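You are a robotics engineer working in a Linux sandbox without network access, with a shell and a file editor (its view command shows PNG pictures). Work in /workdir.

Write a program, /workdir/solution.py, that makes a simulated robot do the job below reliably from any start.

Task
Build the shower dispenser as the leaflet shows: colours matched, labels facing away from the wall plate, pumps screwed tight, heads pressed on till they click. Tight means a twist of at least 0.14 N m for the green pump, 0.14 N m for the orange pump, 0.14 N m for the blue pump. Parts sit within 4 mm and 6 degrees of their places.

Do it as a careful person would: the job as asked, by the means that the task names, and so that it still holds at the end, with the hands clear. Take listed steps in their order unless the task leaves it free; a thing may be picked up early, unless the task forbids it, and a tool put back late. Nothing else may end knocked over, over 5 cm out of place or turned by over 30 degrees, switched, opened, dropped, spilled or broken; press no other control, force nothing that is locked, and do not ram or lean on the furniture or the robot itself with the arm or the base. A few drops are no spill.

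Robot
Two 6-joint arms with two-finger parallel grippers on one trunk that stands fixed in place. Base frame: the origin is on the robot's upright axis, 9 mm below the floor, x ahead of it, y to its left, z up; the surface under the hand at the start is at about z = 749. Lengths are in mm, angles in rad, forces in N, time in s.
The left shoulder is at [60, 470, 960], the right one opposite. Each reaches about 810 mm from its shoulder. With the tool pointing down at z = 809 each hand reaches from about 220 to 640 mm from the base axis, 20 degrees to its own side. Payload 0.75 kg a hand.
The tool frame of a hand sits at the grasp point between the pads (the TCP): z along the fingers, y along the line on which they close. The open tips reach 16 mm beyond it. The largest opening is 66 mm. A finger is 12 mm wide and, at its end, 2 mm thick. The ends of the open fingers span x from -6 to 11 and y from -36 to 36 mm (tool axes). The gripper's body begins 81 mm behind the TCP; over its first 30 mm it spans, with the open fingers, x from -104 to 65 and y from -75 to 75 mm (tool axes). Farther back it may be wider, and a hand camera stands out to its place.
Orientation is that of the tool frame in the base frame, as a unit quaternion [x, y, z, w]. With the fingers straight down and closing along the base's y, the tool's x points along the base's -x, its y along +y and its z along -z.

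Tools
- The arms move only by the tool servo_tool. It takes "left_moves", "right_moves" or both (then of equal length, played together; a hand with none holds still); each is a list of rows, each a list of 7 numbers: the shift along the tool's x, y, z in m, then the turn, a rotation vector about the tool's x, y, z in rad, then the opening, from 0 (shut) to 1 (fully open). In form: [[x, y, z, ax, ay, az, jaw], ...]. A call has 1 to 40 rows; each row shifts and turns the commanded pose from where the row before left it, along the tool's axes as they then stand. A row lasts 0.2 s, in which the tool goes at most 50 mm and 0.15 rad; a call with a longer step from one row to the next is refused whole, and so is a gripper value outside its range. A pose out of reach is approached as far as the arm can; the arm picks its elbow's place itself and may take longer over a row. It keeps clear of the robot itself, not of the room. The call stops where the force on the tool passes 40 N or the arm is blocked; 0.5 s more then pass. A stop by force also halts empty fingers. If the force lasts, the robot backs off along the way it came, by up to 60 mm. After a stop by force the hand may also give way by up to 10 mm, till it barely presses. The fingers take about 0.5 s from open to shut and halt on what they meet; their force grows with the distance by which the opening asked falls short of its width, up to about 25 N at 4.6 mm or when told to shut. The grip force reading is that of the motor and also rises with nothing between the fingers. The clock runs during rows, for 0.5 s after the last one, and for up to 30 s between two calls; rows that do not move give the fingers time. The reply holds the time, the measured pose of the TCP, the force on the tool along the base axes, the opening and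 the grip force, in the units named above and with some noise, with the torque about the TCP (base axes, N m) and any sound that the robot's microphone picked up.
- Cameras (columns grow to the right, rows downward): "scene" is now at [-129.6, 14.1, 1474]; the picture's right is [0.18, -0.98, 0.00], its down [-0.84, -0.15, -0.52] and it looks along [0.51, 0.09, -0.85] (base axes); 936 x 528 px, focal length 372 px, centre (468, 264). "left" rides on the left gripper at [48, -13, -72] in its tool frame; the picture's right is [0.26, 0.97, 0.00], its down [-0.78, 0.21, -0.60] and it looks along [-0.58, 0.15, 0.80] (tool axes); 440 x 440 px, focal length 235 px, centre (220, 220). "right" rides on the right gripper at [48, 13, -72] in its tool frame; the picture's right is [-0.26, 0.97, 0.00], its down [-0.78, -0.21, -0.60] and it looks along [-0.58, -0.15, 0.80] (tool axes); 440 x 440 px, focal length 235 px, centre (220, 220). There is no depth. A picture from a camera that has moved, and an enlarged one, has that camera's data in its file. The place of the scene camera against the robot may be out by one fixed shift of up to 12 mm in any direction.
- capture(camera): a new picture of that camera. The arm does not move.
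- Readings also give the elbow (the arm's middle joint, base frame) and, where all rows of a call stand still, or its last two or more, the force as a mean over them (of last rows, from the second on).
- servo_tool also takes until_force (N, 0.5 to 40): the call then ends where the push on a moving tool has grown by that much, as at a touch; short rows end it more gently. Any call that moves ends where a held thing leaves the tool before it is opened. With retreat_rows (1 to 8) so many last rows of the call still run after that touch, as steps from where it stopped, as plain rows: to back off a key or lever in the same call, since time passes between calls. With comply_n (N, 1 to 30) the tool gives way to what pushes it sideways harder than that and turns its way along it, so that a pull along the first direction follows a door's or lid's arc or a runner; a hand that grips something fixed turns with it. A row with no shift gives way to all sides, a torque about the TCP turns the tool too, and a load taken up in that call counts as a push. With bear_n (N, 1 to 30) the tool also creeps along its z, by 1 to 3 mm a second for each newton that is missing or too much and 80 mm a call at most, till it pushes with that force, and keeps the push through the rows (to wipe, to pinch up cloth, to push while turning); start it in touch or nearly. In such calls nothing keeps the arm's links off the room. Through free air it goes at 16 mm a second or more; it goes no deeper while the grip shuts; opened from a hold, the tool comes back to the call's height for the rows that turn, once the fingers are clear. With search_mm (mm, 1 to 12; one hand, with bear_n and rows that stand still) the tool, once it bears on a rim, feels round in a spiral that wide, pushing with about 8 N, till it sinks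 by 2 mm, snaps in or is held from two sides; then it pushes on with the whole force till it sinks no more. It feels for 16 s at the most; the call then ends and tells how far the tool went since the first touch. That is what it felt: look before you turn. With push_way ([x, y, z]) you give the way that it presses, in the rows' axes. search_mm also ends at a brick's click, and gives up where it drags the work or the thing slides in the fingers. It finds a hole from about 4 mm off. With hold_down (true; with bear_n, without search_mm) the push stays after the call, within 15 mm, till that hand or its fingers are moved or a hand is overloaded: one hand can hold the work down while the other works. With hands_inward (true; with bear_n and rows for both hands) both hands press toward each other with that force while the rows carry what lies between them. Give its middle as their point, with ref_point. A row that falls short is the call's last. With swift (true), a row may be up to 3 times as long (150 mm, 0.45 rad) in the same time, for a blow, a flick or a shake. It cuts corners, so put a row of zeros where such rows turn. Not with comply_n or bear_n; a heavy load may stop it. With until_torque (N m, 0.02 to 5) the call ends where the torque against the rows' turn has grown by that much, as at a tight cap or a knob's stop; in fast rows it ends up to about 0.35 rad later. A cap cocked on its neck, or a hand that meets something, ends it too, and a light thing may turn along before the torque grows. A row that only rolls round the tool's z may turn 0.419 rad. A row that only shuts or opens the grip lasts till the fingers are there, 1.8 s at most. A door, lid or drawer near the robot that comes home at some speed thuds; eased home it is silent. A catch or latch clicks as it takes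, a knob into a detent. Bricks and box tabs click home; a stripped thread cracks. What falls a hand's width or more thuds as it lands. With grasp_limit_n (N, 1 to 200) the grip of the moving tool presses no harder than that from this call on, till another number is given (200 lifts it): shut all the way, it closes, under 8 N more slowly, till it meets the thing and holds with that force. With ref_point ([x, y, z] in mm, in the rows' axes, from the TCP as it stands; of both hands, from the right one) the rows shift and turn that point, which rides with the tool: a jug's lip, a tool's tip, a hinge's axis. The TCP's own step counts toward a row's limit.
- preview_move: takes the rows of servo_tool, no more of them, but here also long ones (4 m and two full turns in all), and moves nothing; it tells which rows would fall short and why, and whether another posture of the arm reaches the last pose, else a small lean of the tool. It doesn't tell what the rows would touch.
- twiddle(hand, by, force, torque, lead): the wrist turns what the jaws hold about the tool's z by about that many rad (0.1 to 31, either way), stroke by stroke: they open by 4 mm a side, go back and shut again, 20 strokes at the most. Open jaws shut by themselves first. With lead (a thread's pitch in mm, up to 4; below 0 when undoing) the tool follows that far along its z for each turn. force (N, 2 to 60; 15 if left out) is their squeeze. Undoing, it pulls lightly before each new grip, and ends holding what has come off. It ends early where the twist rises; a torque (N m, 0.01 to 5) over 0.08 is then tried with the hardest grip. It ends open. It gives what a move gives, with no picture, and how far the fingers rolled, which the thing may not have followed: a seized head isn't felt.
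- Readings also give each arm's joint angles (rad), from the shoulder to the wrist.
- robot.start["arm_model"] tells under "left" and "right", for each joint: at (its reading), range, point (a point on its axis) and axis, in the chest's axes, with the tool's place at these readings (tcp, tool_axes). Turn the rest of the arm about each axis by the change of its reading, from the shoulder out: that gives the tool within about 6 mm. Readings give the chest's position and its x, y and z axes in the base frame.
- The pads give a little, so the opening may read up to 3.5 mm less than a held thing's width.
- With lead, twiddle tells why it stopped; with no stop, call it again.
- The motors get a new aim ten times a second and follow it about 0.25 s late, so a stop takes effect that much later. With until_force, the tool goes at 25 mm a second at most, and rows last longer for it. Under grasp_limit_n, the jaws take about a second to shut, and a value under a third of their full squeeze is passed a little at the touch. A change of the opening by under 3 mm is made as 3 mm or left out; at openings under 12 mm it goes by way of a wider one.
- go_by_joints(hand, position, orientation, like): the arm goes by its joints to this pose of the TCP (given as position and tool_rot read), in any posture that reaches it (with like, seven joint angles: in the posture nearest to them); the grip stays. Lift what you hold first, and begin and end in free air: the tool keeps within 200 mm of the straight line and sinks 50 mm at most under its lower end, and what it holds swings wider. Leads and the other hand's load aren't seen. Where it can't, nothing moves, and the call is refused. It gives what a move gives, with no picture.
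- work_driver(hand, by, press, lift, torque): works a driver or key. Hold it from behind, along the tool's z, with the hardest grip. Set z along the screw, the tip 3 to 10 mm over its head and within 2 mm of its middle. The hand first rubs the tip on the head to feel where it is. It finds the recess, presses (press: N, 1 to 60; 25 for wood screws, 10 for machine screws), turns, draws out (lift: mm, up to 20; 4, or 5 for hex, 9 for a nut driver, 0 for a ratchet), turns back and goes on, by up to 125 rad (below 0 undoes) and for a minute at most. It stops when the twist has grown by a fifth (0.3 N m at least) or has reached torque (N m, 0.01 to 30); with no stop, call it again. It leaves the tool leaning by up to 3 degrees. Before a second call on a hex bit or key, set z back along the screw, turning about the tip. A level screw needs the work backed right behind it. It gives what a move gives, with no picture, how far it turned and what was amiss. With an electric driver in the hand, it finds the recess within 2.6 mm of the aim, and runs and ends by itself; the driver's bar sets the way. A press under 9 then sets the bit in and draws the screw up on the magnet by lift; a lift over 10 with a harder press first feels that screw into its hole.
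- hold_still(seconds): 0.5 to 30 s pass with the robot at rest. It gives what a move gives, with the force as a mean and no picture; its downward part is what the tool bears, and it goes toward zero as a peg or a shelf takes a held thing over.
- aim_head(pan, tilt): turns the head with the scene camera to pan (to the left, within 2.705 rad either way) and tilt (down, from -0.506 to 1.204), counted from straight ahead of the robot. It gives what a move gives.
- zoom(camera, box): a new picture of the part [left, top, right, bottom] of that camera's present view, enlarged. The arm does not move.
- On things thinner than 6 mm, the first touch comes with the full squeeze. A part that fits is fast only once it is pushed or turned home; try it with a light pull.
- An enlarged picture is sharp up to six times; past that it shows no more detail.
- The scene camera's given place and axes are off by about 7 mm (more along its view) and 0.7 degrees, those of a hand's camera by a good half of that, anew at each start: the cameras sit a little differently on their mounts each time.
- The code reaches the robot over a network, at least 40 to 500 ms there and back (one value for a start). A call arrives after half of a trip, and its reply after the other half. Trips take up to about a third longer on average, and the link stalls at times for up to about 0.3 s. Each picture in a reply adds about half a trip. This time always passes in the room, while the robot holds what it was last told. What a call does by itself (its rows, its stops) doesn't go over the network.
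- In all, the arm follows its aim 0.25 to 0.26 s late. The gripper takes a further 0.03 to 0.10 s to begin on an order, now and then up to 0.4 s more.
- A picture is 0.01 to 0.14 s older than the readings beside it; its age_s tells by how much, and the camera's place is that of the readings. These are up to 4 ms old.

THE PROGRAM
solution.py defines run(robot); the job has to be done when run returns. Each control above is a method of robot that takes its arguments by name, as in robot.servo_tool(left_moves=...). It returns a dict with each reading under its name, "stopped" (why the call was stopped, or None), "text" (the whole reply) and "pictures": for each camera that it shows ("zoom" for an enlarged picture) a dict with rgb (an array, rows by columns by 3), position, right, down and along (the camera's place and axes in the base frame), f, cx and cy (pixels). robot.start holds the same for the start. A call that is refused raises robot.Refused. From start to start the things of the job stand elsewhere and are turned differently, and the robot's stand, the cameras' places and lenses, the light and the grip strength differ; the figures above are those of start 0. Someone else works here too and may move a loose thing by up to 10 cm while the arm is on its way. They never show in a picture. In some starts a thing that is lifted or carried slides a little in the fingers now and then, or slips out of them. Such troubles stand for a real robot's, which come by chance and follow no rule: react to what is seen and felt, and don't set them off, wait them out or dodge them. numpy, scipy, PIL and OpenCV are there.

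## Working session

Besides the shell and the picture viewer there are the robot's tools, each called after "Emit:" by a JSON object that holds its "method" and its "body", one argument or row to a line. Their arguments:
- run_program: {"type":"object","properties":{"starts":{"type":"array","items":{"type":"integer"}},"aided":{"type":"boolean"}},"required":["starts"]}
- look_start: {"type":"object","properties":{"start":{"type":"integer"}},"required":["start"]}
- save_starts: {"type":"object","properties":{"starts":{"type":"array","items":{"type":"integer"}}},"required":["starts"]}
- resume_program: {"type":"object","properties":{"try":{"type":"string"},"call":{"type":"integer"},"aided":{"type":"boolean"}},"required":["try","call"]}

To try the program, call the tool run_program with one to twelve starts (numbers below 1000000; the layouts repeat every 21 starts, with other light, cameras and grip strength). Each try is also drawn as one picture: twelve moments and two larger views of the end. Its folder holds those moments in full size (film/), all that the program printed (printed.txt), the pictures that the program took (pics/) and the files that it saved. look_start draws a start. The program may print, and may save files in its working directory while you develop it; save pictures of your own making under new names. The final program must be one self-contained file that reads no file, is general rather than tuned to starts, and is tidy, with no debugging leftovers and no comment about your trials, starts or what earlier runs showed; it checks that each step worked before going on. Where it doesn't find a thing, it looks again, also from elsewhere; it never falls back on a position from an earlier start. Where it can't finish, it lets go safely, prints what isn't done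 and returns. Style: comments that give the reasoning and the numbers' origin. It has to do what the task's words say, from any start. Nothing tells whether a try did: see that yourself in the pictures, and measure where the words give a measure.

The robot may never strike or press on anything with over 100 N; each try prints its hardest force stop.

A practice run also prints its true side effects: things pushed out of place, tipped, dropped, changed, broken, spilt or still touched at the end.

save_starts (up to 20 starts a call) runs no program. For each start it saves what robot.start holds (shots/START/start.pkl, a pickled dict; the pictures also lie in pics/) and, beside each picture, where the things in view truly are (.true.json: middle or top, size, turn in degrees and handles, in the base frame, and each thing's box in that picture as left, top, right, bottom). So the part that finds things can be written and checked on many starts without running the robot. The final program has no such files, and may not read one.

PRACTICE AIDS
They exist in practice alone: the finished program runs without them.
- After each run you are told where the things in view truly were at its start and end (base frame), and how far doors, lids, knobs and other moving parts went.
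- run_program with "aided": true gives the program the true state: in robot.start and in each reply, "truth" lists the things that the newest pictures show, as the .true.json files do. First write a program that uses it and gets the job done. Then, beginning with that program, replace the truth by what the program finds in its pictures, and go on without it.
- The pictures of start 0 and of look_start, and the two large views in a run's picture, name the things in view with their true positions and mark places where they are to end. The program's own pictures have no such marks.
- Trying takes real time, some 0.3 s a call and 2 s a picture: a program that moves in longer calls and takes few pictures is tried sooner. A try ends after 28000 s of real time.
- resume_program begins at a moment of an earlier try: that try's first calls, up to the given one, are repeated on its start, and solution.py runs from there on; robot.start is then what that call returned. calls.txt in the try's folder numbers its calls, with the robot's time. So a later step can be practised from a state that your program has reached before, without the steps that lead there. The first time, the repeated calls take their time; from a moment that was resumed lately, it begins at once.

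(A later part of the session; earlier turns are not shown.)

```bash
cd /workdir && cat src/55_parts.py src/60_sight.py src/65_arm.py
```

```text
# ---------------------------------------------------------------------------------------------
# The things on the table
# ---------------------------------------------------------------------------------------------

# Standard deviations of a thing's pose about a way of resting, along and about the table's axes.
FLAT = np.array([FREE, FREE, 0.1, 0.001, 0.001, FREE])
PROPPED = np.array([FREE, FREE, 10, 0.2, 0.2, FREE])


def resting(shape, rotation):
    """The shape so turned, with its lowest point on the table."""
    return shift(z=-carry(rotation, shape.skin)[:, 2].min()) @ rotation


class Part(Body):
    """rests lists the ways the part can lie on the table, the usual one first."""

    def __init__(self, kalman, kind, material, shape, rests=(np.eye(4),), anchor=None):
        super().__init__(kalman, np.eye(4), np.zeros(6))
        self.kind, self.material, self.shape = kind, material, shape
        self.name = f"{COLOURS[material]} {kind}" if material in COLOURS else kind
        self.rests = [resting(shape, rotation) for rotation in rests]
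        self.anchor = shape.middle if anchor is None else np.array(anchor)  # the middle of its coloured patch
        self.round = kind in ("collar", "pump")
        self.shows = np.r_[np.ones(5), 0 if self.round else 1]
        self.known = False

    def without_spin(self, covariance):
        """No picture shows a round part's turn about its axis, so that turn is kept as it is."""
        return covariance * np.outer(self.shows, self.shows)

    def stirred(self, frame, sigma):
        """A root of the covariance that comes of moving it by sigma along and about a frame's axes."""
        return self.shows[:, None] * adjoint(inverse(self.pose) @ frame) * sigma

    @property
    def pivot(self):
        """The frame about which it moves unseen: the hand that holds it, or the map's axes at its anchor."""
        return self.holder.pose if self.holder else shift(*carry(self.pose, self.anchor))


def make_parts(kalman):
    """All things, large before small: what is found early explains the patches that it covers."""
    on_side = [turn("y", np.pi / 2) @ turn("z", a) for a in full_circle(4)]
    parts = [Part(kalman, "bottle", c, bottle_shape(c), [np.eye(4), *on_side]) for c in COLOURS]
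    parts += [Part(kalman, "rack", WHITE, rack_shape(), anchor=(0, 0, 120)),
              Part(kalman, "bracket", METAL, bracket_shape()),
              Part(kalman, "plate", METAL, plate_shape())]
    # A pump lies on its cap and the end of its tube, which slopes it by 0.13 rad.
    parts += [Part(kalman, "pump", c, pump_shape(c), [turn("y", np.pi / 2 - 0.13)], (0, 0, 10)) for c in COLOURS]
    parts += [Part(kalman, "collar", c, collar_shape(c)) for c in COLOURS]
    parts += [Part(kalman, "head", c, head_shape(c)) for c in COLOURS]
    return {(part.kind, part.material): part for part in parts}


# ---------------------------------------------------------------------------------------------
# Looking
# ---------------------------------------------------------------------------------------------

GOOD_FIT = 0.55
DECK = block_shape((-300, -640, 700), (185, 640, 833), BLACK)  # the plate on which the arms stand
LEAFLET = block_shape((0, -450, 0), (150, 300, 310), WHITE)
# How far a thing may have moved since it was last seen: untouched, touched, shoved, and in the fingers.
STILL = np.array([0.15, 0.15, 0.03, 3e-4, 3e-4, 0.001])
TOUCHED = np.array([2.5, 2.5, 0.1, 0.002, 0.002, 0.05])
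MOVED = np.array([10, 10, 0.3, 0.005, 0.005, 0.2])
GRIPPED = np.array([1.5, 1, 1.5, 0.02, 0.04, 0.02])
SLIPPED = np.array([5, 3, 7, 0.06, 0.25, 0.1])


def camera_pose(data):
    u, _, v = np.linalg.svd(np.c_[data["right"], data["down"], data["along"]])
    return pose(u @ v, data["position"])


class Camera(Body):
    def __init__(self, kalman, name, data, local, sigma, holder=None):
        super().__init__(kalman, local, sigma)
        self.name, self.holder = name, holder
        self.focal, self.centre = data["f"], np.array([data["cx"], data["cy"]])
        self.size = np.array(data["rgb"].shape[1::-1])
        self.tint = None  # the table's colour as this camera shows it, at unit brightness
        self.opening = FULL_OPENING

    def pixels(self, points):
        points = carry(inverse(self.pose), points)
        return points[..., :2] / np.maximum(points[..., 2:], 10) * self.focal + self.centre

    def fingers(self, opening):
        """Balls in a hand camera's frame that cover what it sees of its own hand."""
        balls = hand_balls(opening)
        balls = np.c_[carry(inverse(self.local), balls[:, :3]), balls[:, 3] + 2]
        return balls[np.linalg.norm(balls[:, :3], axis=1) > 1.3 * balls[:, 3]]

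    def framed(self, points):
        """Which points, given in a hand camera's frame, are in its picture and not behind the open fingers."""
        inside = abs(points[:, :2]).max(1) * self.focal < points[:, 2] * self.size[0] / 2.1
        return inside & ~meets_balls(unit(points), self.fingers(FULL_OPENING))


class Sight:
    """Takes pictures and keeps the map in step with them."""

    def __init__(self, robot, kalman):
        self.robot, self.kalman = robot, kalman
        self.table = Body(kalman, shift(z=741), [0, 0, 10, 0, 0, 0])
        self.parts = make_parts(kalman)
        self.table_rim = None
        self.scene = None

    def known(self):
        return [part for part in self.parts.values() if part.known]

    def on_plane(self, camera, rays, height=0.0):
        """Where rays of a camera meet the level plane at this height above the table."""
        T = camera.pose
        rays = rays @ T[:3, :3].T
        return T[:3, 3] + rays * (self.table.pose[2, 3] + height - T[2, 3]) / np.minimum(rays[:, 2:], -1e-3)

    def inside_rim(self, points):
        """How far inside the table's rim each point lies."""
        along = unit(np.roll(self.table_rim, -1, 0) - self.table_rim)
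        offset = points[..., None, :2] - self.table_rim
        return (along[:, 0] * offset[..., 1] - along[:, 1] * offset[..., 0]).min(-1)

    def _balance(self, camera, data):
        """The picture divided by the table's colour in it."""
        rgb = data["rgb"].astype(np.float32)
        small = cv2.blur(rgb, (5, 5))[2::6, 2::6] + 1
        v, u = grid(np.arange(small.shape[0]), np.arange(small.shape[1])).T * 6 + 2
        x, y, _ = self.on_plane(camera, np.c_[u - data["cx"], v - data["cy"], np.full(len(u), data["f"])]).T
        level = small.mean(2).ravel()
        tints = small.reshape(-1, 3) / level[:, None]
        # In front of the robot, most of what is bright and pale is table.
        likely = (abs(x - 470) < 220) & (abs(y) < 450) & (level > 60) & (np.ptp(tints, axis=1) < 0.6)
        if camera.tint is None:
            camera.tint = np.median(tints[likely], 0)
        alike = (abs(tints - camera.tint).max(1) < 0.025) & (level > 50)
        if (alike & likely).mean() > 0.15:
            camera.tint = np.median(tints[alike & likely], 0)
        brightness = np.percentile(level[alike], 60) if alike.mean() > 0.03 else 140
        return rgb / (camera.tint * brightness).astype(np.float32)

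    def _zoom(self, camera, low, high):
        box = [int(v) for v in (*low, *high)]
        return self.robot.zoom(camera=camera.name, box=box)["pictures"]["zoom"]

    def picture(self, camera, points=None):
        """A new picture, enlarged (five times at most) to frame these points of the map."""
        size = camera.size
        if points is not None:
            pixels = np.clip(camera.pixels(points), 0, camera.size)
            size = camera.size * np.clip(((np.ptp(pixels, axis=0) + 24) / camera.size).max(), 0.2, 1)
        if size[0] > 0.9 * camera.size[0]:
            data = self.robot.capture(camera=camera.name)["pictures"][camera.name]
        else:
            low = np.clip((pixels.min(0) + pixels.max(0) - size) / 2, 0, camera.size - size)
            data = self._zoom(camera, low, low + size)
        return Picture(self._balance(camera, data), data["f"], (data["cx"], data["cy"]),
                       camera.fingers(camera.opening) if camera.holder else None)

    def aim_scene_camera(self):
        """Points the head at the table, once and for all, and finds the table's rim."""
        self.robot.aim_head(pan=0, tilt=0.85)
        data = self.robot.capture(camera="scene")["pictures"]["scene"]
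        self.scene = Camera(self.kalman, "scene", data, camera_pose(data), [7, 7, 9, 0.01, 0.01, 0.01])
        picture = Picture(self._balance(self.scene, data), data["f"], (data["cx"], data["cy"]))
        pixels = grid(np.arange(picture.size[1]), np.arange(picture.size[0]))[:, ::-1]
        points = self.on_plane(self.scene, picture.rays(pixels))
        top = (picture.label == TABLE) & (abs(picture.signals[GREY]) < 0.05) & (picture.signals[BRIGHT] > -0.4)
        top &= (points[:, 0] < 800).reshape(top.shape)
        top = cv2.morphologyEx(cv2.medianBlur(top.astype(np.uint8), 3), cv2.MORPH_OPEN, np.ones((5, 5), np.uint8))
        _, patch, stats, _ = cv2.connectedComponentsWithStats(top)
        largest = points[patch.ravel() == 1 + stats[1:, cv2.CC_STAT_AREA].argmax(), :2]
        self.table_rim = cv2.approxPolyDP(cv2.convexHull(largest.astype(np.float32)), 6, True)[:, 0].astype(float)

    def panorama(self):
        """The whole table from the scene camera, put together from six pictures enlarged three times."""
        camera, tile = self.scene, self.scene.size // 3
        corners = camera.pixels(np.array([(x, y, z) for x, z in ((190, 730), (800, 1020)) for y in (-680, 680)]))
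        low, high = np.clip([corners.min(0), corners.max(0) - tile], 0, camera.size - tile)
        origin = np.floor(np.minimum(low, high))
        size = tuple(3 * int(v) for v in np.maximum(low, high) + tile - origin)
        centre = 3 * (camera.centre - origin)
        total = np.zeros((size[1], size[0], 4), np.float32)
        for corner in grid(np.linspace(low[0], high[0], 3), np.linspace(low[1], high[1], 2)):
            data = self._zoom(camera, corner, corner + tile)
            # Weights that fade towards each tile's rim leave no seams to be taken for edges.
            fade = np.outer(*(np.minimum(np.arange(n) + 1, n - np.arange(n)) for n in data["rgb"].shape[:2]))
            layer = np.dstack([self._balance(camera, data) * fade[..., None], fade]).astype(np.float32)
            scale = 3 * camera.focal / data["f"]
            offset = centre - 0.5 - scale * (np.array([data["cx"], data["cy"]]) - 0.5)
            total += cv2.warpAffine(layer, np.c_[np.eye(2) * scale, offset], size)
        return Picture(total[..., :3] / np.maximum(total[..., 3:], 1e-3), 3 * camera.focal, centre)

    def unhidden(self, eye, points, *ignored):
        """Which points have none of the known things between them and the eye."""
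        view = shift(*-eye)
        items = [(DECK, view)] + [(part.shape, view @ part.pose) for part in self.known() if part not in ignored]
        return cast_scene(items, unit(points - eye))[0] > np.linalg.norm(points - eye, axis=1) - 3

    def _others(self, camera, part):
        view = inverse(camera.pose)
        return [(DECK, view)] + [(other.shape, view @ other.pose) for other in self.known() if other is not part]

    def follow(self, camera, picture, part, stirs=(STILL, MOVED)):
        """Fits a part near its place in the map, and takes a good fit in. Returns True if it is there,
        False if it clearly is not, and None if the picture cannot tell.

        stirs are ever wider doubts about how far it has moved; the map takes over the first that explains it.
        """
        guess, rows = relative(part, camera)
        if part.kind == "rack":  # it is bolted down
            return True
        if picture.focal < 0.55 * np.linalg.norm(carry(guess, part.anchor)):  # pixels a mm
            return None
        others, missing = self._others(camera, part), True
        for sigma in stirs:
            root = part.stirred(part.pivot, sigma)
            fit = Fit(picture, part.shape, guess, self.kalman.doubt(rows) + root @ root.T, others)
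            trace("follow", camera, picture, part, fit)
            if fit.seen < 40:
                return None
            if fit.quality > GOOD_FIT and fit.surprise < 22:  # chance leaves one fit in a thousand above 22
                self.kalman.covariance[part.slot, part.slot] += root @ root.T
                self.kalman.update(rows, fit.info, fit.pull)
                return True
            missing &= fit.quality < 0.3
        return False if missing else None

    def _patches(self, camera, picture, part):
        """Boxes round the patches of the part's material, over the table, that no known thing explains."""
        mask = cv2.morphologyEx((picture.label == part.material).astype(np.uint8), cv2.MORPH_OPEN,
                                np.ones((3, 3), np.uint8))[::2, ::2].copy()
        v, u = np.nonzero(mask)
        rays = picture.rays(2.0 * np.c_[u, v])
        inside = np.maximum(*(self.inside_rim(self.on_plane(camera, rays, h)) for h in (0, part.anchor[2]))) > -40
        mask[v[~inside], u[~inside]] = 0
        v, u, rays = v[inside], u[inside], rays[inside]
        material = cast_scene(self._others(camera, part), rays)[1]
        explained = np.zeros_like(mask)
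        explained[v, u] = material == part.material if part.material in COLOURS else material != TABLE
        mask[cv2.dilate(explained, np.ones((5, 5), np.uint8)) > 0] = 0
        mask = cv2.morphologyEx(mask, cv2.MORPH_CLOSE, np.ones((5, 5), np.uint8))
        _, _, stats, middles = cv2.connectedComponentsWithStats(mask)
        distance = np.linalg.norm(self.on_plane(camera, picture.rays(2 * middles)) - camera.pose[:3, 3], axis=1)
        area = stats[:, cv2.CC_STAT_AREA] * (2 * distance / picture.focal) ** 2
        # A patch under a tenth of the part's usual area is too little to tell what it is.
        least = 40 if part.kind in ("collar", "pump", "head") else 500
        order = [k for k in np.argsort(-area) if k > 0 and area[k] > least][:8]
        return [(2.0 * stats[k, :2], 2.0 * (stats[k, :2] + stats[k, 2:4])) for k in order]

    def _guesses(self, camera, picture, part, rests):
        """For each patch, way of resting and heading: the best place of the part's outline, and its score."""
        view, guesses = inverse(camera.pose), []
        headings = {"collar": 1, "head": 24, "bottle": 24}.get(part.kind, 72)
        for patch, (low, high) in enumerate(self._patches(camera, picture, part)):
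            middle = (low + high)[None] / 2
            scale = picture.focal / carry(view, self.on_plane(camera, picture.rays(middle)))[0, 2]
            tolerance = (4 if part.shape.reach > 100 else 2.5) * scale
            half = np.minimum(0.35 * (high - low), 100 * scale) + 0.3 * min(part.shape.reach, 60) * scale
            shifts = grid(*(np.arange(-h, h, max(tolerance, h / 14)) for h in half))
            margin = 2 * part.shape.reach * scale
            field = EdgeField(picture, low - margin, high + margin, tolerance)
            for rest, angle in itertools.product(rests, full_circle(headings)):
                lying = self.table.pose @ turn("z", angle) @ rest
                anchor, height = carry(lying, part.anchor), carry(rest, part.anchor)[2]

                def placed(pixel):
                    return shift(*self.on_plane(camera, picture.rays(pixel), height)[0] - anchor) @ lying

                outline = Outline(picture, part.shape, view @ placed(middle))
                if len(outline) >= 10:
                    scores = field.score(outline, shifts[:, None]) / (outline.trust.sum() + 5)
                    guesses.append((scores.max(), patch, rest, placed(middle + shifts[scores.argmax()])))
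        return sorted(guesses, key=lambda guess: -guess[0])

    def find(self, camera, picture, part, any_rest=False):
        """Searches the whole picture for a part, and enters it in the map if it is there."""
        view, others, tried, best = inverse(camera.pose), self._others(camera, part), [], None
        table, table_rows = relative(self.table, camera)
        for _, patch, rest, T in self._guesses(camera, picture, part, part.rests if any_rest else part.rests[:1]):
            same_patch = [old for old_patch, old in tried if old_patch == patch]
            if len(same_patch) >= 4 or any(np.linalg.norm(to_twist(inverse(T) @ old)[3:]) < 0.4 for old in same_patch):
                continue
            tried.append((patch, T))
            camera_doubt = self.kalman.doubt(adjoint(inverse(T) @ self.table.pose) @ table_rows)
            for sigma in (PROPPED,) if part.kind == "pump" else (FLAT, PROPPED):
                doubt = spread(T, np.minimum(sigma, [3, 3, 3, 0.15, 0.15, 4 / part.shape.reach]))
                # Along the line of sight only the part's size tells where it is.
                sight = np.r_[unit(inverse(view @ T)[:3, 3]), 0, 0, 0]
                doubt += np.outer(sight, sight) * (camera_doubt[:3, :3].trace() + sigma[2] ** 2)
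                doubt[3:, 3:] += camera_doubt[3:, 3:]
                fit = Fit(picture, part.shape, view @ T, part.without_spin(doubt), others)
                merit = fit.quality * fit.seen / (fit.seen + 15) - (0.1 if sigma is PROPPED else 0)
                if fit.quality > GOOD_FIT and fit.seen > 50 and (best is None or merit > best[0]):
                    best = merit, fit, rest, sigma
                trace("find", camera, picture, part, fit)
                if not 0.2 < fit.quality < 0.75:
                    break
            if len(tried) >= 7:
                break
        if best is None:
            return False
        _, fit, rest, sigma = best
        part.local, part.holder, part.known = camera.pose @ fit.pose, None, True
        self.kalman.redefine(part.slot, 0 * part.rows)
        self.kalman.covariance[part.slot, part.slot] = part.without_spin(np.diag([50.0] * 3 + [0.5] * 3) ** 2)
        trust = 0.02 if part.kind == "rack" else 0.5  # the rack's model is only good enough to keep clear of it
        self.kalman.update(relative(part, camera)[1], trust * fit.info, trust * (fit.pull - fit.info @ fit.twist))
        self.lay(part, rest, sigma)
        trace("found", camera, picture, part, fit)
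        return True

    def lay(self, part, rest, sigma):
        """Tells the map that the part rests on the table in this way."""
        T = inverse(self.table.pose) @ part.pose
        wanted = turn("z", heading(T @ inverse(rest))) @ rest
        wanted[:2, 3] = T[:2, 3]
        self.kalman.pin(part, self.table, wanted, sigma)


# ---------------------------------------------------------------------------------------------
# Moving an arm
# ---------------------------------------------------------------------------------------------

# A joint stops short of its aim by its friction, and sags under the arm's weight. These figures (rad,
# and rad per N m of weight_torques) were fitted to the readings of moves in free air.
FRICTION = np.array([2.0, 3.9, 3.0, 2.5, 2.8, 2.3]) / 1000
LOAD_FRICTION = np.array([0, 1.45, 1.0, 0, 0, 0]) / 1000
SAG = np.array([0, 2.75, 2.0, 10, 7, 0]) / 1000
STIFFNESS = np.array([43, 265, 227, 10, 37, 10])  # N m per rad
ROW_SHIFT, ROW_TURN, MOST_ROWS = 49.0, 0.147, 40  # just within servo_tool's limits
FAST, SLOW, CREEP = 44.0, 14.0, 6.0               # mm per row


class Setback(Exception):
    """A step went wrong in a way that a fresh look and another try may mend."""


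def spaced(side, waypoints, pace):
    """Joint angles along straight lines between waypoints, pace mm of tool travel apart, easing in and out."""
    rows = [0.0]
    for a, b in zip(waypoints, waypoints[1:]):
        middle = (a + b) / 2
        rate = to_twist(inverse(chain(side, middle)[2]) @ chain(side, middle + (b - a) / 100)[2]) * 100
        turning = max(np.linalg.norm(rate[3:]), abs(b - a).max())
        rows.append(rows[-1] + 1e-6 + max(np.linalg.norm(rate[:3]), 320 * turning) / pace)
    count = int(rows[-1] + 2)
    steps = np.minimum(np.minimum(np.arange(count), np.arange(count)[::-1]) + 1, 3)
    marks = np.cumsum(steps) / steps.sum() * rows[-1]
    return np.array([np.interp(marks, rows, column) for column in np.array(waypoints).T]).T


class Arm:
    """Turns wanted joint readings into servo_tool rows, and keeps the arm's model up to date."""

    def __init__(self, robot, kalman, name):
        self.robot, self.name, self.side = robot, name, 1 if name == "right" else -1
        self.reply, self.jaw, self.held = robot.start, robot.start[name + "_opening"], None
        self.model = ArmModel(kalman, self.side, self._angles())
        self.way, self.aim = np.zeros(6), self.q  # which way each joint last turned, and what it was told
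        data = robot.capture(camera=name)["pictures"][name]
        mount = inverse(chain(self.side, self.q)[2]) @ camera_pose(data)
        self.camera = Camera(kalman, name, data, mount, [2.5, 2.5, 3.5, 0.006, 0.006, 0.006], self.model)

    @property
    def q(self):
        return self.model.q

    @property
    def opening(self):
        return self.reply[self.name + "_opening"]

    def _angles(self):
        """The joint readings, which are rounded to 1 mrad, sharpened by the finer reading of the position."""
        q = np.delete(self.reply[self.name + "_joint angles"], 2)
        points, axes, tool = chain(self.side, q)
        miss = self.reply[self.name + "_position"] - tool[:3, 3]
        return q + 0.7 * np.linalg.pinv(np.cross(axes, tool[:3, 3] - points).T) @ miss

    def _aim_for(self, q, push=0.0):
        """What to tell the joints so that they come to q, there pushing down with this force."""
        torques = weight_torques(self.side, q)
        points, axes, tool = chain(self.side, q)
        pushing = -push * np.cross(axes, tool[:3, 3] - points)[:, 2] / 1000
        return q + self.way * (FRICTION + LOAD_FRICTION * abs(torques)) - SAG * torques + pushing / STIFFNESS

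    def take_reply(self, reply, touching=False):
        """Takes in the readings. Rows are steps from an aim that cannot be read; in free air the readings tell it."""
        self.reply = reply
        self.model.moved_to(self._angles())
        self.camera.opening = self.opening
        if not touching:
            self.aim = self._aim_for(self.q)

    def play(self, path, touching=False, pushes=0.0, **options):
        """Runs through these joint angles, a row each. Returns why the robot stopped, if it did."""
        rows, last = [], self.q
        for q, push in zip(path, np.broadcast_to(pushes, len(path))):
            moved = abs(q - last) > 5e-4
            self.way, last = np.where(moved, np.sign(q - last), self.way), np.where(moved, q, last)
            aim = self._aim_for(q, push)
            step = to_twist(inverse(chain(self.side, self.aim)[2]) @ chain(self.side, aim)[2])
            count = int(max(np.linalg.norm(step[:3]) / ROW_SHIFT, np.linalg.norm(step[3:]) / ROW_TURN)) + 1
            tools = [chain(self.side, between)[2] for between in np.linspace(self.aim, aim, count + 1)]
            for a, b in zip(tools, tools[1:]):
                step = to_twist(inverse(a) @ b)
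                rows.append(np.r_[step[:3] / 1000, step[3:], self.jaw / FULL_OPENING].tolist())
            self.aim = aim
        for first in range(0, len(rows), MOST_ROWS):
            reply = self.robot.servo_tool(**{self.name + "_moves": rows[first:first + MOST_ROWS]}, **options)
            if reply["stopped"]:
                break
        trace("play", self, path[-1], reply, touching)
        self.take_reply(reply, touching and not reply["stopped"])
        return reply["stopped"]

    def move(self, waypoints, pace, touching=False):
        """Goes through these joint angles; any stop on the way is a setback."""
        if stopped := self.play(spaced(self.side, [self.q, *waypoints], pace), touching):
            raise Setback(f"the {self.name} arm was stopped: {stopped}")

    def line_to(self, tool):
        """Waypoints, 15 mm apart, on the straight line to a true pose of the tool."""
        start = self.model.pose
        twist = to_twist(inverse(start) @ tool)
        shares = np.linspace(0, 1, int(np.linalg.norm(twist[:3]) / 15) + 2)[1:]
        return [np.clip(self.model.solve(start @ from_twist(share * twist)), JOINT_LOW - 0.08, JOINT_HIGH + 0.04)
                for share in shares]

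    def nearest(self, tool, point):
        """Joint angles that bring a point of the tool, and less exactly its attitude, to a pose close by.

        A big joint that turns back lands a millimetre off, so small corrections are left to the wrist.
        """
        now, rows = self.model.locate()
        weigh = np.diag([1, 1, 0.4, 60, 60, 80]) @ adjoint(shift(*-carry(now, point)) @ now)
        effect, miss = weigh @ rows[:, self.model.slot][:, ArmModel.OFFSET], weigh @ to_twist(inverse(now) @ tool)
        options = []
        for used in itertools.product((0, 1), repeat=3):
            change = np.linalg.lstsq(effect * (*used, 1, 1, 1), miss, rcond=1e-4)[0]
            doubt = (change * self.way < -5e-4) * (0.6, 1.2, 1.2, 0.2, 0.2, 0)
            options.append((np.linalg.norm(np.r_[effect @ change - miss, doubt]), self.q + change))
        return min(options, key=lambda option: option[0])[1]

    def set_jaw(self, opening):
        self.jaw = min(opening, FULL_OPENING)
        rows = [[0] * 6 + [self.jaw / FULL_OPENING]] * 2
        self.take_reply(self.robot.servo_tool(**{self.name + "_moves": rows}), touching=True)

    def balls(self, q):
        """Balls in the map that cover the hand, its load and the forearm at these angles."""
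        points, tool = self.model.true_chain(q)
        balls = hand_balls(self.opening if self.held else max(self.opening, self.jaw))
        if self.held:
            skin = carry(self.held.local, self.held.shape.skin)
            balls = np.vstack([balls, np.c_[skin, np.zeros(len(skin))]])
        forearm = np.c_[np.linspace(points[3], points[2], 7), np.full(7, 42)]
        return np.vstack([np.c_[carry(tool, balls[:, :3]), balls[:, 3]], forearm])
```

```bash
cd /workdir && cat src/70_room.py src/75_grasps.py
```

```text
# ---------------------------------------------------------------------------------------------
# Keeping clear
# ---------------------------------------------------------------------------------------------

ROOMY = 30.0  # a clearance beyond which more makes no difference


def placed_balls(poses, balls):
    """Centres of the balls (or points) at each of an array of poses."""
    return np.einsum("...ij,nj->...ni", poses[..., :3, :3], balls[:, :3]) + poses[..., None, :3, 3]


def clearance(items, centres, radii):
    """The least gap, up to ROOMY, between each set of balls (the last axis) and the (shape, pose) items."""
    flat, radii = centres.reshape(-1, 3), np.broadcast_to(radii, centres.shape[:-1]).ravel()
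    gaps, low, high = np.full(len(flat), ROOMY), flat.min(0, initial=FAR), flat.max(0, initial=-FAR)
    for shape, T in items:
        middle = carry(T, shape.middle)
        if np.linalg.norm(np.clip(middle, low, high) - middle) < shape.reach + radii.max(initial=0) + ROOMY:
            local = carry(inverse(T), flat)
            outside = abs(local - shape.middle) - (shape.corners[-1] - shape.middle)
            near = np.flatnonzero(np.maximum(np.maximum(outside[:, 0], outside[:, 1]), outside[:, 2]) - radii < gaps)
            gaps[near] = np.minimum(gaps[near], shape.distance(local[near]) - radii[near])
    return gaps.reshape(centres.shape[:-1]).min(-1)


def raised(q, angle):
    """The posture with the arm swung up about the shoulder, and the hand pointing about as before."""
    return np.clip(q + angle * np.array([0, -1, 0, 0, np.cos(q[3]), 0]), np.minimum(q, JOINT_LOW), np.maximum(q, JOINT_HIGH))


class Room:
    """What the arms have to keep clear of: table, deck, leaflet, the things in the map, and each other."""

    def __init__(self, sight, arms):
        self.sight, self.arms = sight, arms
        self.fixtures = [(DECK, np.eye(4))]

    def fence_off_leaflet(self):
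        """The leaflet leans back behind all the things, so a leaning wall just beyond the farthest keeps it safe."""
        far = max(carry(part.pose, part.shape.skin)[:, 0].max() for part in self.sight.known())
        self.fixtures[1:] = [(LEAFLET, self.sight.table.pose @ shift(x=max(far, 610) + 25) @ turn("y", 0.42))]

    def items(self, *ignored):
        return self.fixtures + [(part.shape, part.pose) for part in self.sight.known()
                                if part.holder is None and part not in ignored]

    def gaps(self, arm, path):
        """The arm's clearance at each of these joint angles."""
        balls = np.array([arm.balls(q) for q in path])
        centres, radii = balls[..., :3], balls[..., 3]
        gaps = np.minimum(clearance(self.items(), centres, radii),
                          (centres[..., 2] - radii).min(1) - self.sight.table.pose[2, 3])
        other = next(other for other in self.arms if other is not arm)
        for *centre, radius in other.balls(other.q):
            if radius > 20:
                gaps = np.minimum(gaps, (np.linalg.norm(centres - centre, axis=2) - radii).min(1) - radius - 15)
        return gaps

    def route(self, arm, goal):
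        """Waypoints to the goal: the lowest arch that keeps well clear, or else the one that comes nearest to that."""
        first, last = self.gaps(arm, [arm.q, goal])
        best = -np.inf, None
        for up, down in sorted(itertools.product((0, 0.12, 0.27, 0.45, 0.7), repeat=2), key=sum):
            waypoints = [raised(arm.q, up), raised(goal, down), goal]
            path = spaced(arm.side, [arm.q, *waypoints], 20)
            # Close to either end no more room can be asked for than there is at that end.
            steps = 2.0 * np.arange(len(path))
            wanted = np.minimum(np.minimum(min(first, 0.6 * first) + steps, min(last, 0.6 * last) + steps[::-1]), 25)
            spare = (self.gaps(arm, path) - wanted).min()
            if spare > -1:
                return waypoints
            best = max(best, (spare, waypoints), key=lambda option: option[0])
        if best[0] < -15:
            raise Setback(f"the {arm.name} arm has no clear way")
        return best[1]

# ---------------------------------------------------------------------------------------------
# Choosing arm and grasp, and places to set a part down where one grasp cannot do it all
# ---------------------------------------------------------------------------------------------

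SPARE_OPENING = 13.0  # beyond a part's width, to take it and to let it go
LIFT = 20.0          # straight up from the table
HEAVY_REACH = 590.0  # with the hand farther out than this, the shoulder is too weak to lift the bracket
RELAY_COST = 4.0


class Grasp:
    """The tool's pose in a part's frame, the width between the fingers there, and how much it is disliked."""

    def __init__(self, tool, width, cost):
        self.tool, self.width, self.cost = tool, width, cost
        self.opening = min(width + SPARE_OPENING, FULL_OPENING)


def pinches(frame, width, depth, tilts, cost=0.0, floor=-FAR):
    """Grasps that close along a frame's y axis, tilted (in degrees) about that axis from straight down.

    The tips reach up to depth beyond the frame's origin, but their corners stay above the floor.
    """
    grasps = []
    for tilt, flip in itertools.product(np.radians(tilts), (0, np.pi)):
        deepest = (frame[2, 3] - floor - 6 * abs(np.sin(tilt))) / max(np.cos(tilt), 0.1)
        tool = frame @ turn("y", np.pi + tilt) @ turn("z", flip) @ shift(-TIP_SIDE, 0, min(depth, deepest) - TIP_REACH)
        grasps.append(Grasp(tool, width, cost))
    return grasps


def grasps_for(kind):
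    across, leaning = turn("z", np.pi / 2), np.arange(-60, 61, 10)
    if kind == "bottle":
        tilts = np.arange(-90, 91, 15)
        return (pinches(shift(z=101), 46, 17, tilts) + pinches(shift(z=101) @ across, 52, 17, tilts, 0.5)
                + [grasp for a in full_circle(16)[:8]
                   for grasp in pinches(shift(z=133) @ turn("z", a), 24, 11, (-85, -65, -45, 45, 65, 85), 5, SHOULDER + 3)])
    if kind == "bracket":
        return pinches(shift(0, 30.5, 54), 3, 16, np.arange(-70, 71, 10), 0, LIP + 3)
    if kind == "plate":
        return [grasp for x in (-25, 0, 25) for grasp in pinches(shift(x, 0, 9), 54, 9, leaning, abs(x) / 12, 2)]
    if kind == "collar":
        return pinches(shift(z=5), 37, 4, leaning, 0, 1.2)
    if kind == "pump":
        return pinches(shift(z=10.5), 34, 10, np.arange(-120, 121, 10))
    return pinches(shift(z=10) @ across, 22, 8, leaning, 0, 2.5)


def equivalents(part, T):
    """The poses at which the part looks just as it does at T, keeping a round part's y axis level."""
    if not part.round:
        return np.array([T @ turn("z", a) for a in full_circle(2 if part.kind == "plate" else 1)])
    row, count = (0, 24) if abs(T[2, 2]) > 0.97 else (2, 2)
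    return np.array([T @ turn("z", np.arctan2(T[row, 1], T[row, 0]) + a) for a in full_circle(count)])


def backed_off(tools, distance):
    """The tool's pose drawn back half along its fingers and half upwards."""
    moved = tools.copy()
    moved[..., :3, 3] += distance * unit(np.array([0, 0, 1]) - tools[..., :3, 2])
    return moved


def strain(q):
    """A cost that grows near the ends of the joints' ranges, and with a rolled forearm, which sags."""
    margin = np.maximum(np.minimum(q - JOINT_LOW, JOINT_HIGH - q), 0)
    return 1.5 * np.exp(-margin / 0.12).sum(-1) + 0.3 * abs(q[..., 3])


def reach_costs(arm, part, tools, travel):
    """Cost of holding the part with the tool at these poses and straight above them; infinite out of reach."""
    q = arm.model.solve(np.array([shift(z=height) @ tools for height in (0, travel / 2, travel)]))
    possible = within_range(q).all(0) & (abs(np.diff(q, axis=0)).max((0, -1)) < 0.25 + travel / 400)
    if part.kind == "bracket" and travel:
        hand = tools[..., :2, 3] - 100 * tools[..., :2, 2]
        possible &= np.linalg.norm(hand - arm.model.shoulder[:2, 3], axis=-1) < HEAVY_REACH
    return np.where(possible, strain(q).max(0) + 2 * (1 + tools[..., 2, 2]), np.inf)


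class Place:
    """A pose for a part on some base, the height from which it goes straight down there, and a dislike."""

    def __init__(self, base, local, travel=LIFT, cost=0.0):
        self.base, self.local, self.travel, self.cost = base, local, travel, cost

    @property
    def pose(self):
        return self.base.pose @ self.local


class Planner:
    """The cheapest way of one part to a goal, as a chain of grasps with stops on the table between them."""

    def __init__(self, room, part, goals, grasps):
        self.room, self.part, self.goals, self.grasps = room, part, goals, grasps
        self.tools = np.array([grasp.tool for grasp in grasps])
        self.dislike = np.array([grasp.cost for grasp in grasps])
        self.openings = np.array([grasp.opening for grasp in grasps])
        self.items, self.table = room.items(part), room.sight.table.pose

    def costs(self, place):
        """Cost for each arm, equivalent pose and grasp of having the hand at this place, things in the way included."""
        tools = equivalents(self.part, place.pose)[:, None] @ self.tools
        costs = np.array([reach_costs(arm, self.part, tools, place.travel) for arm in self.room.arms])
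        for opening in np.unique(self.openings):
            chosen, balls = np.isfinite(costs).any(0) & (self.openings == opening), hand_balls(opening)
            centres = placed_balls(np.array([backed_off(tools[chosen], distance) for distance in (0, 20, 45)]), balls)
            gap = clearance(self.items, centres, balls[:, 3]).min(0)
            above = (centres[0, ..., 2] - balls[:, 3]).min(-1) - self.table[2, 3]
            costs[:, chosen] += np.where((gap > 0) & (above > -1.5), 3 * np.exp(-abs(gap) / 3), np.inf)
        return costs

    def spots(self):
        """Free places on the table; those with more room round them are liked better."""
        part, sight = self.part, self.room.sight
        headings = full_circle({"collar": 1, "bracket": 24}.get(part.kind, 12))
        poses = np.array([shift(x, y) @ turn("z", a) @ part.rests[0]
                          for x, y, a in grid(np.arange(270, 600, 40), np.arange(-440, 441, 55), headings)])
        skin = placed_balls(self.table @ poses, part.shape.skin[::max(1, len(part.shape.skin) // 60)])
        gaps = np.minimum(clearance(self.items, skin, 15) + 15, sight.inside_rim(skin).min(1) - 40)
        return [Place(sight.table, T, cost=4 * np.exp(-(gap - 15) / 10)) for T, gap in zip(poses, gaps) if gap > 15]

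    def cheapest(self, first_costs):
        """Given the costs (arms x grasps) of getting hold of the part: the arm's number, the grasp's
        number, and the place to take it next."""
        goal_costs = np.array([self.costs(goal).min(1) + goal.cost for goal in self.goals])
        places, onward = self.goals, goal_costs
        if not (first_costs + self.dislike + goal_costs).min() < first_costs.min() + goal_costs.min() + RELAY_COST:
            spots = self.spots()
            places, onward = self.goals + spots, self._with_stops(first_costs, goal_costs, spots)
        total = first_costs + self.dislike + onward
        if not np.isfinite(total.min()):
            raise Setback(f"no grasp takes the {self.part.name} to its place")
        place, arm, grasp = np.unravel_index(total.argmin(), total.shape)
        return arm, grasp, places[place]

    def _with_stops(self, first_costs, goal_costs, spots):
        """Cost to the end by way of each goal and spot, with up to three stops. Spots are first rated by
        reach alone; the dearer test for things in the way is made only for those on the best chain."""
        tools = np.array([equivalents(self.part, spot.pose) for spot in spots])[:, :, None] @ self.tools
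        hand = hand_balls(FULL_OPENING)
        low = (placed_balls(tools[0], hand)[..., 2] - hand[:, 3]).min(-1) < self.table[2, 3] - 1.5
        costs = np.full((len(spots), 2, *low.shape), np.inf)
        for number, arm in enumerate(self.room.arms):
            costs[:, number, ~low] = reach_costs(arm, self.part, tools[:, ~low], LIFT)
        costs, fees, tested = costs.min(2), np.array([spot.cost + RELAY_COST for spot in spots]), set()
        while True:
            levels = [np.concatenate([goal_costs, np.full(costs.shape, np.inf)])]
            for _ in range(3):
                from_spot = fees + (costs + self.dislike + levels[0].min(0)).min((1, 2))
                levels.insert(0, np.concatenate([goal_costs, costs + from_spot[:, None, None]]))
            holding, chain_of_spots = first_costs, set()
            for onward in levels:
                spot = (holding + self.dislike + onward).min((1, 2)).argmin() - len(self.goals)
                if spot < 0:
                    break
                holding = costs[spot]
                chain_of_spots.add(spot)
            if chain_of_spots <= tested:
                return levels[0]
            for spot in chain_of_spots - tested:
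                costs[spot] = self.costs(spots[spot]).min(1)
            tested |= chain_of_spots
```

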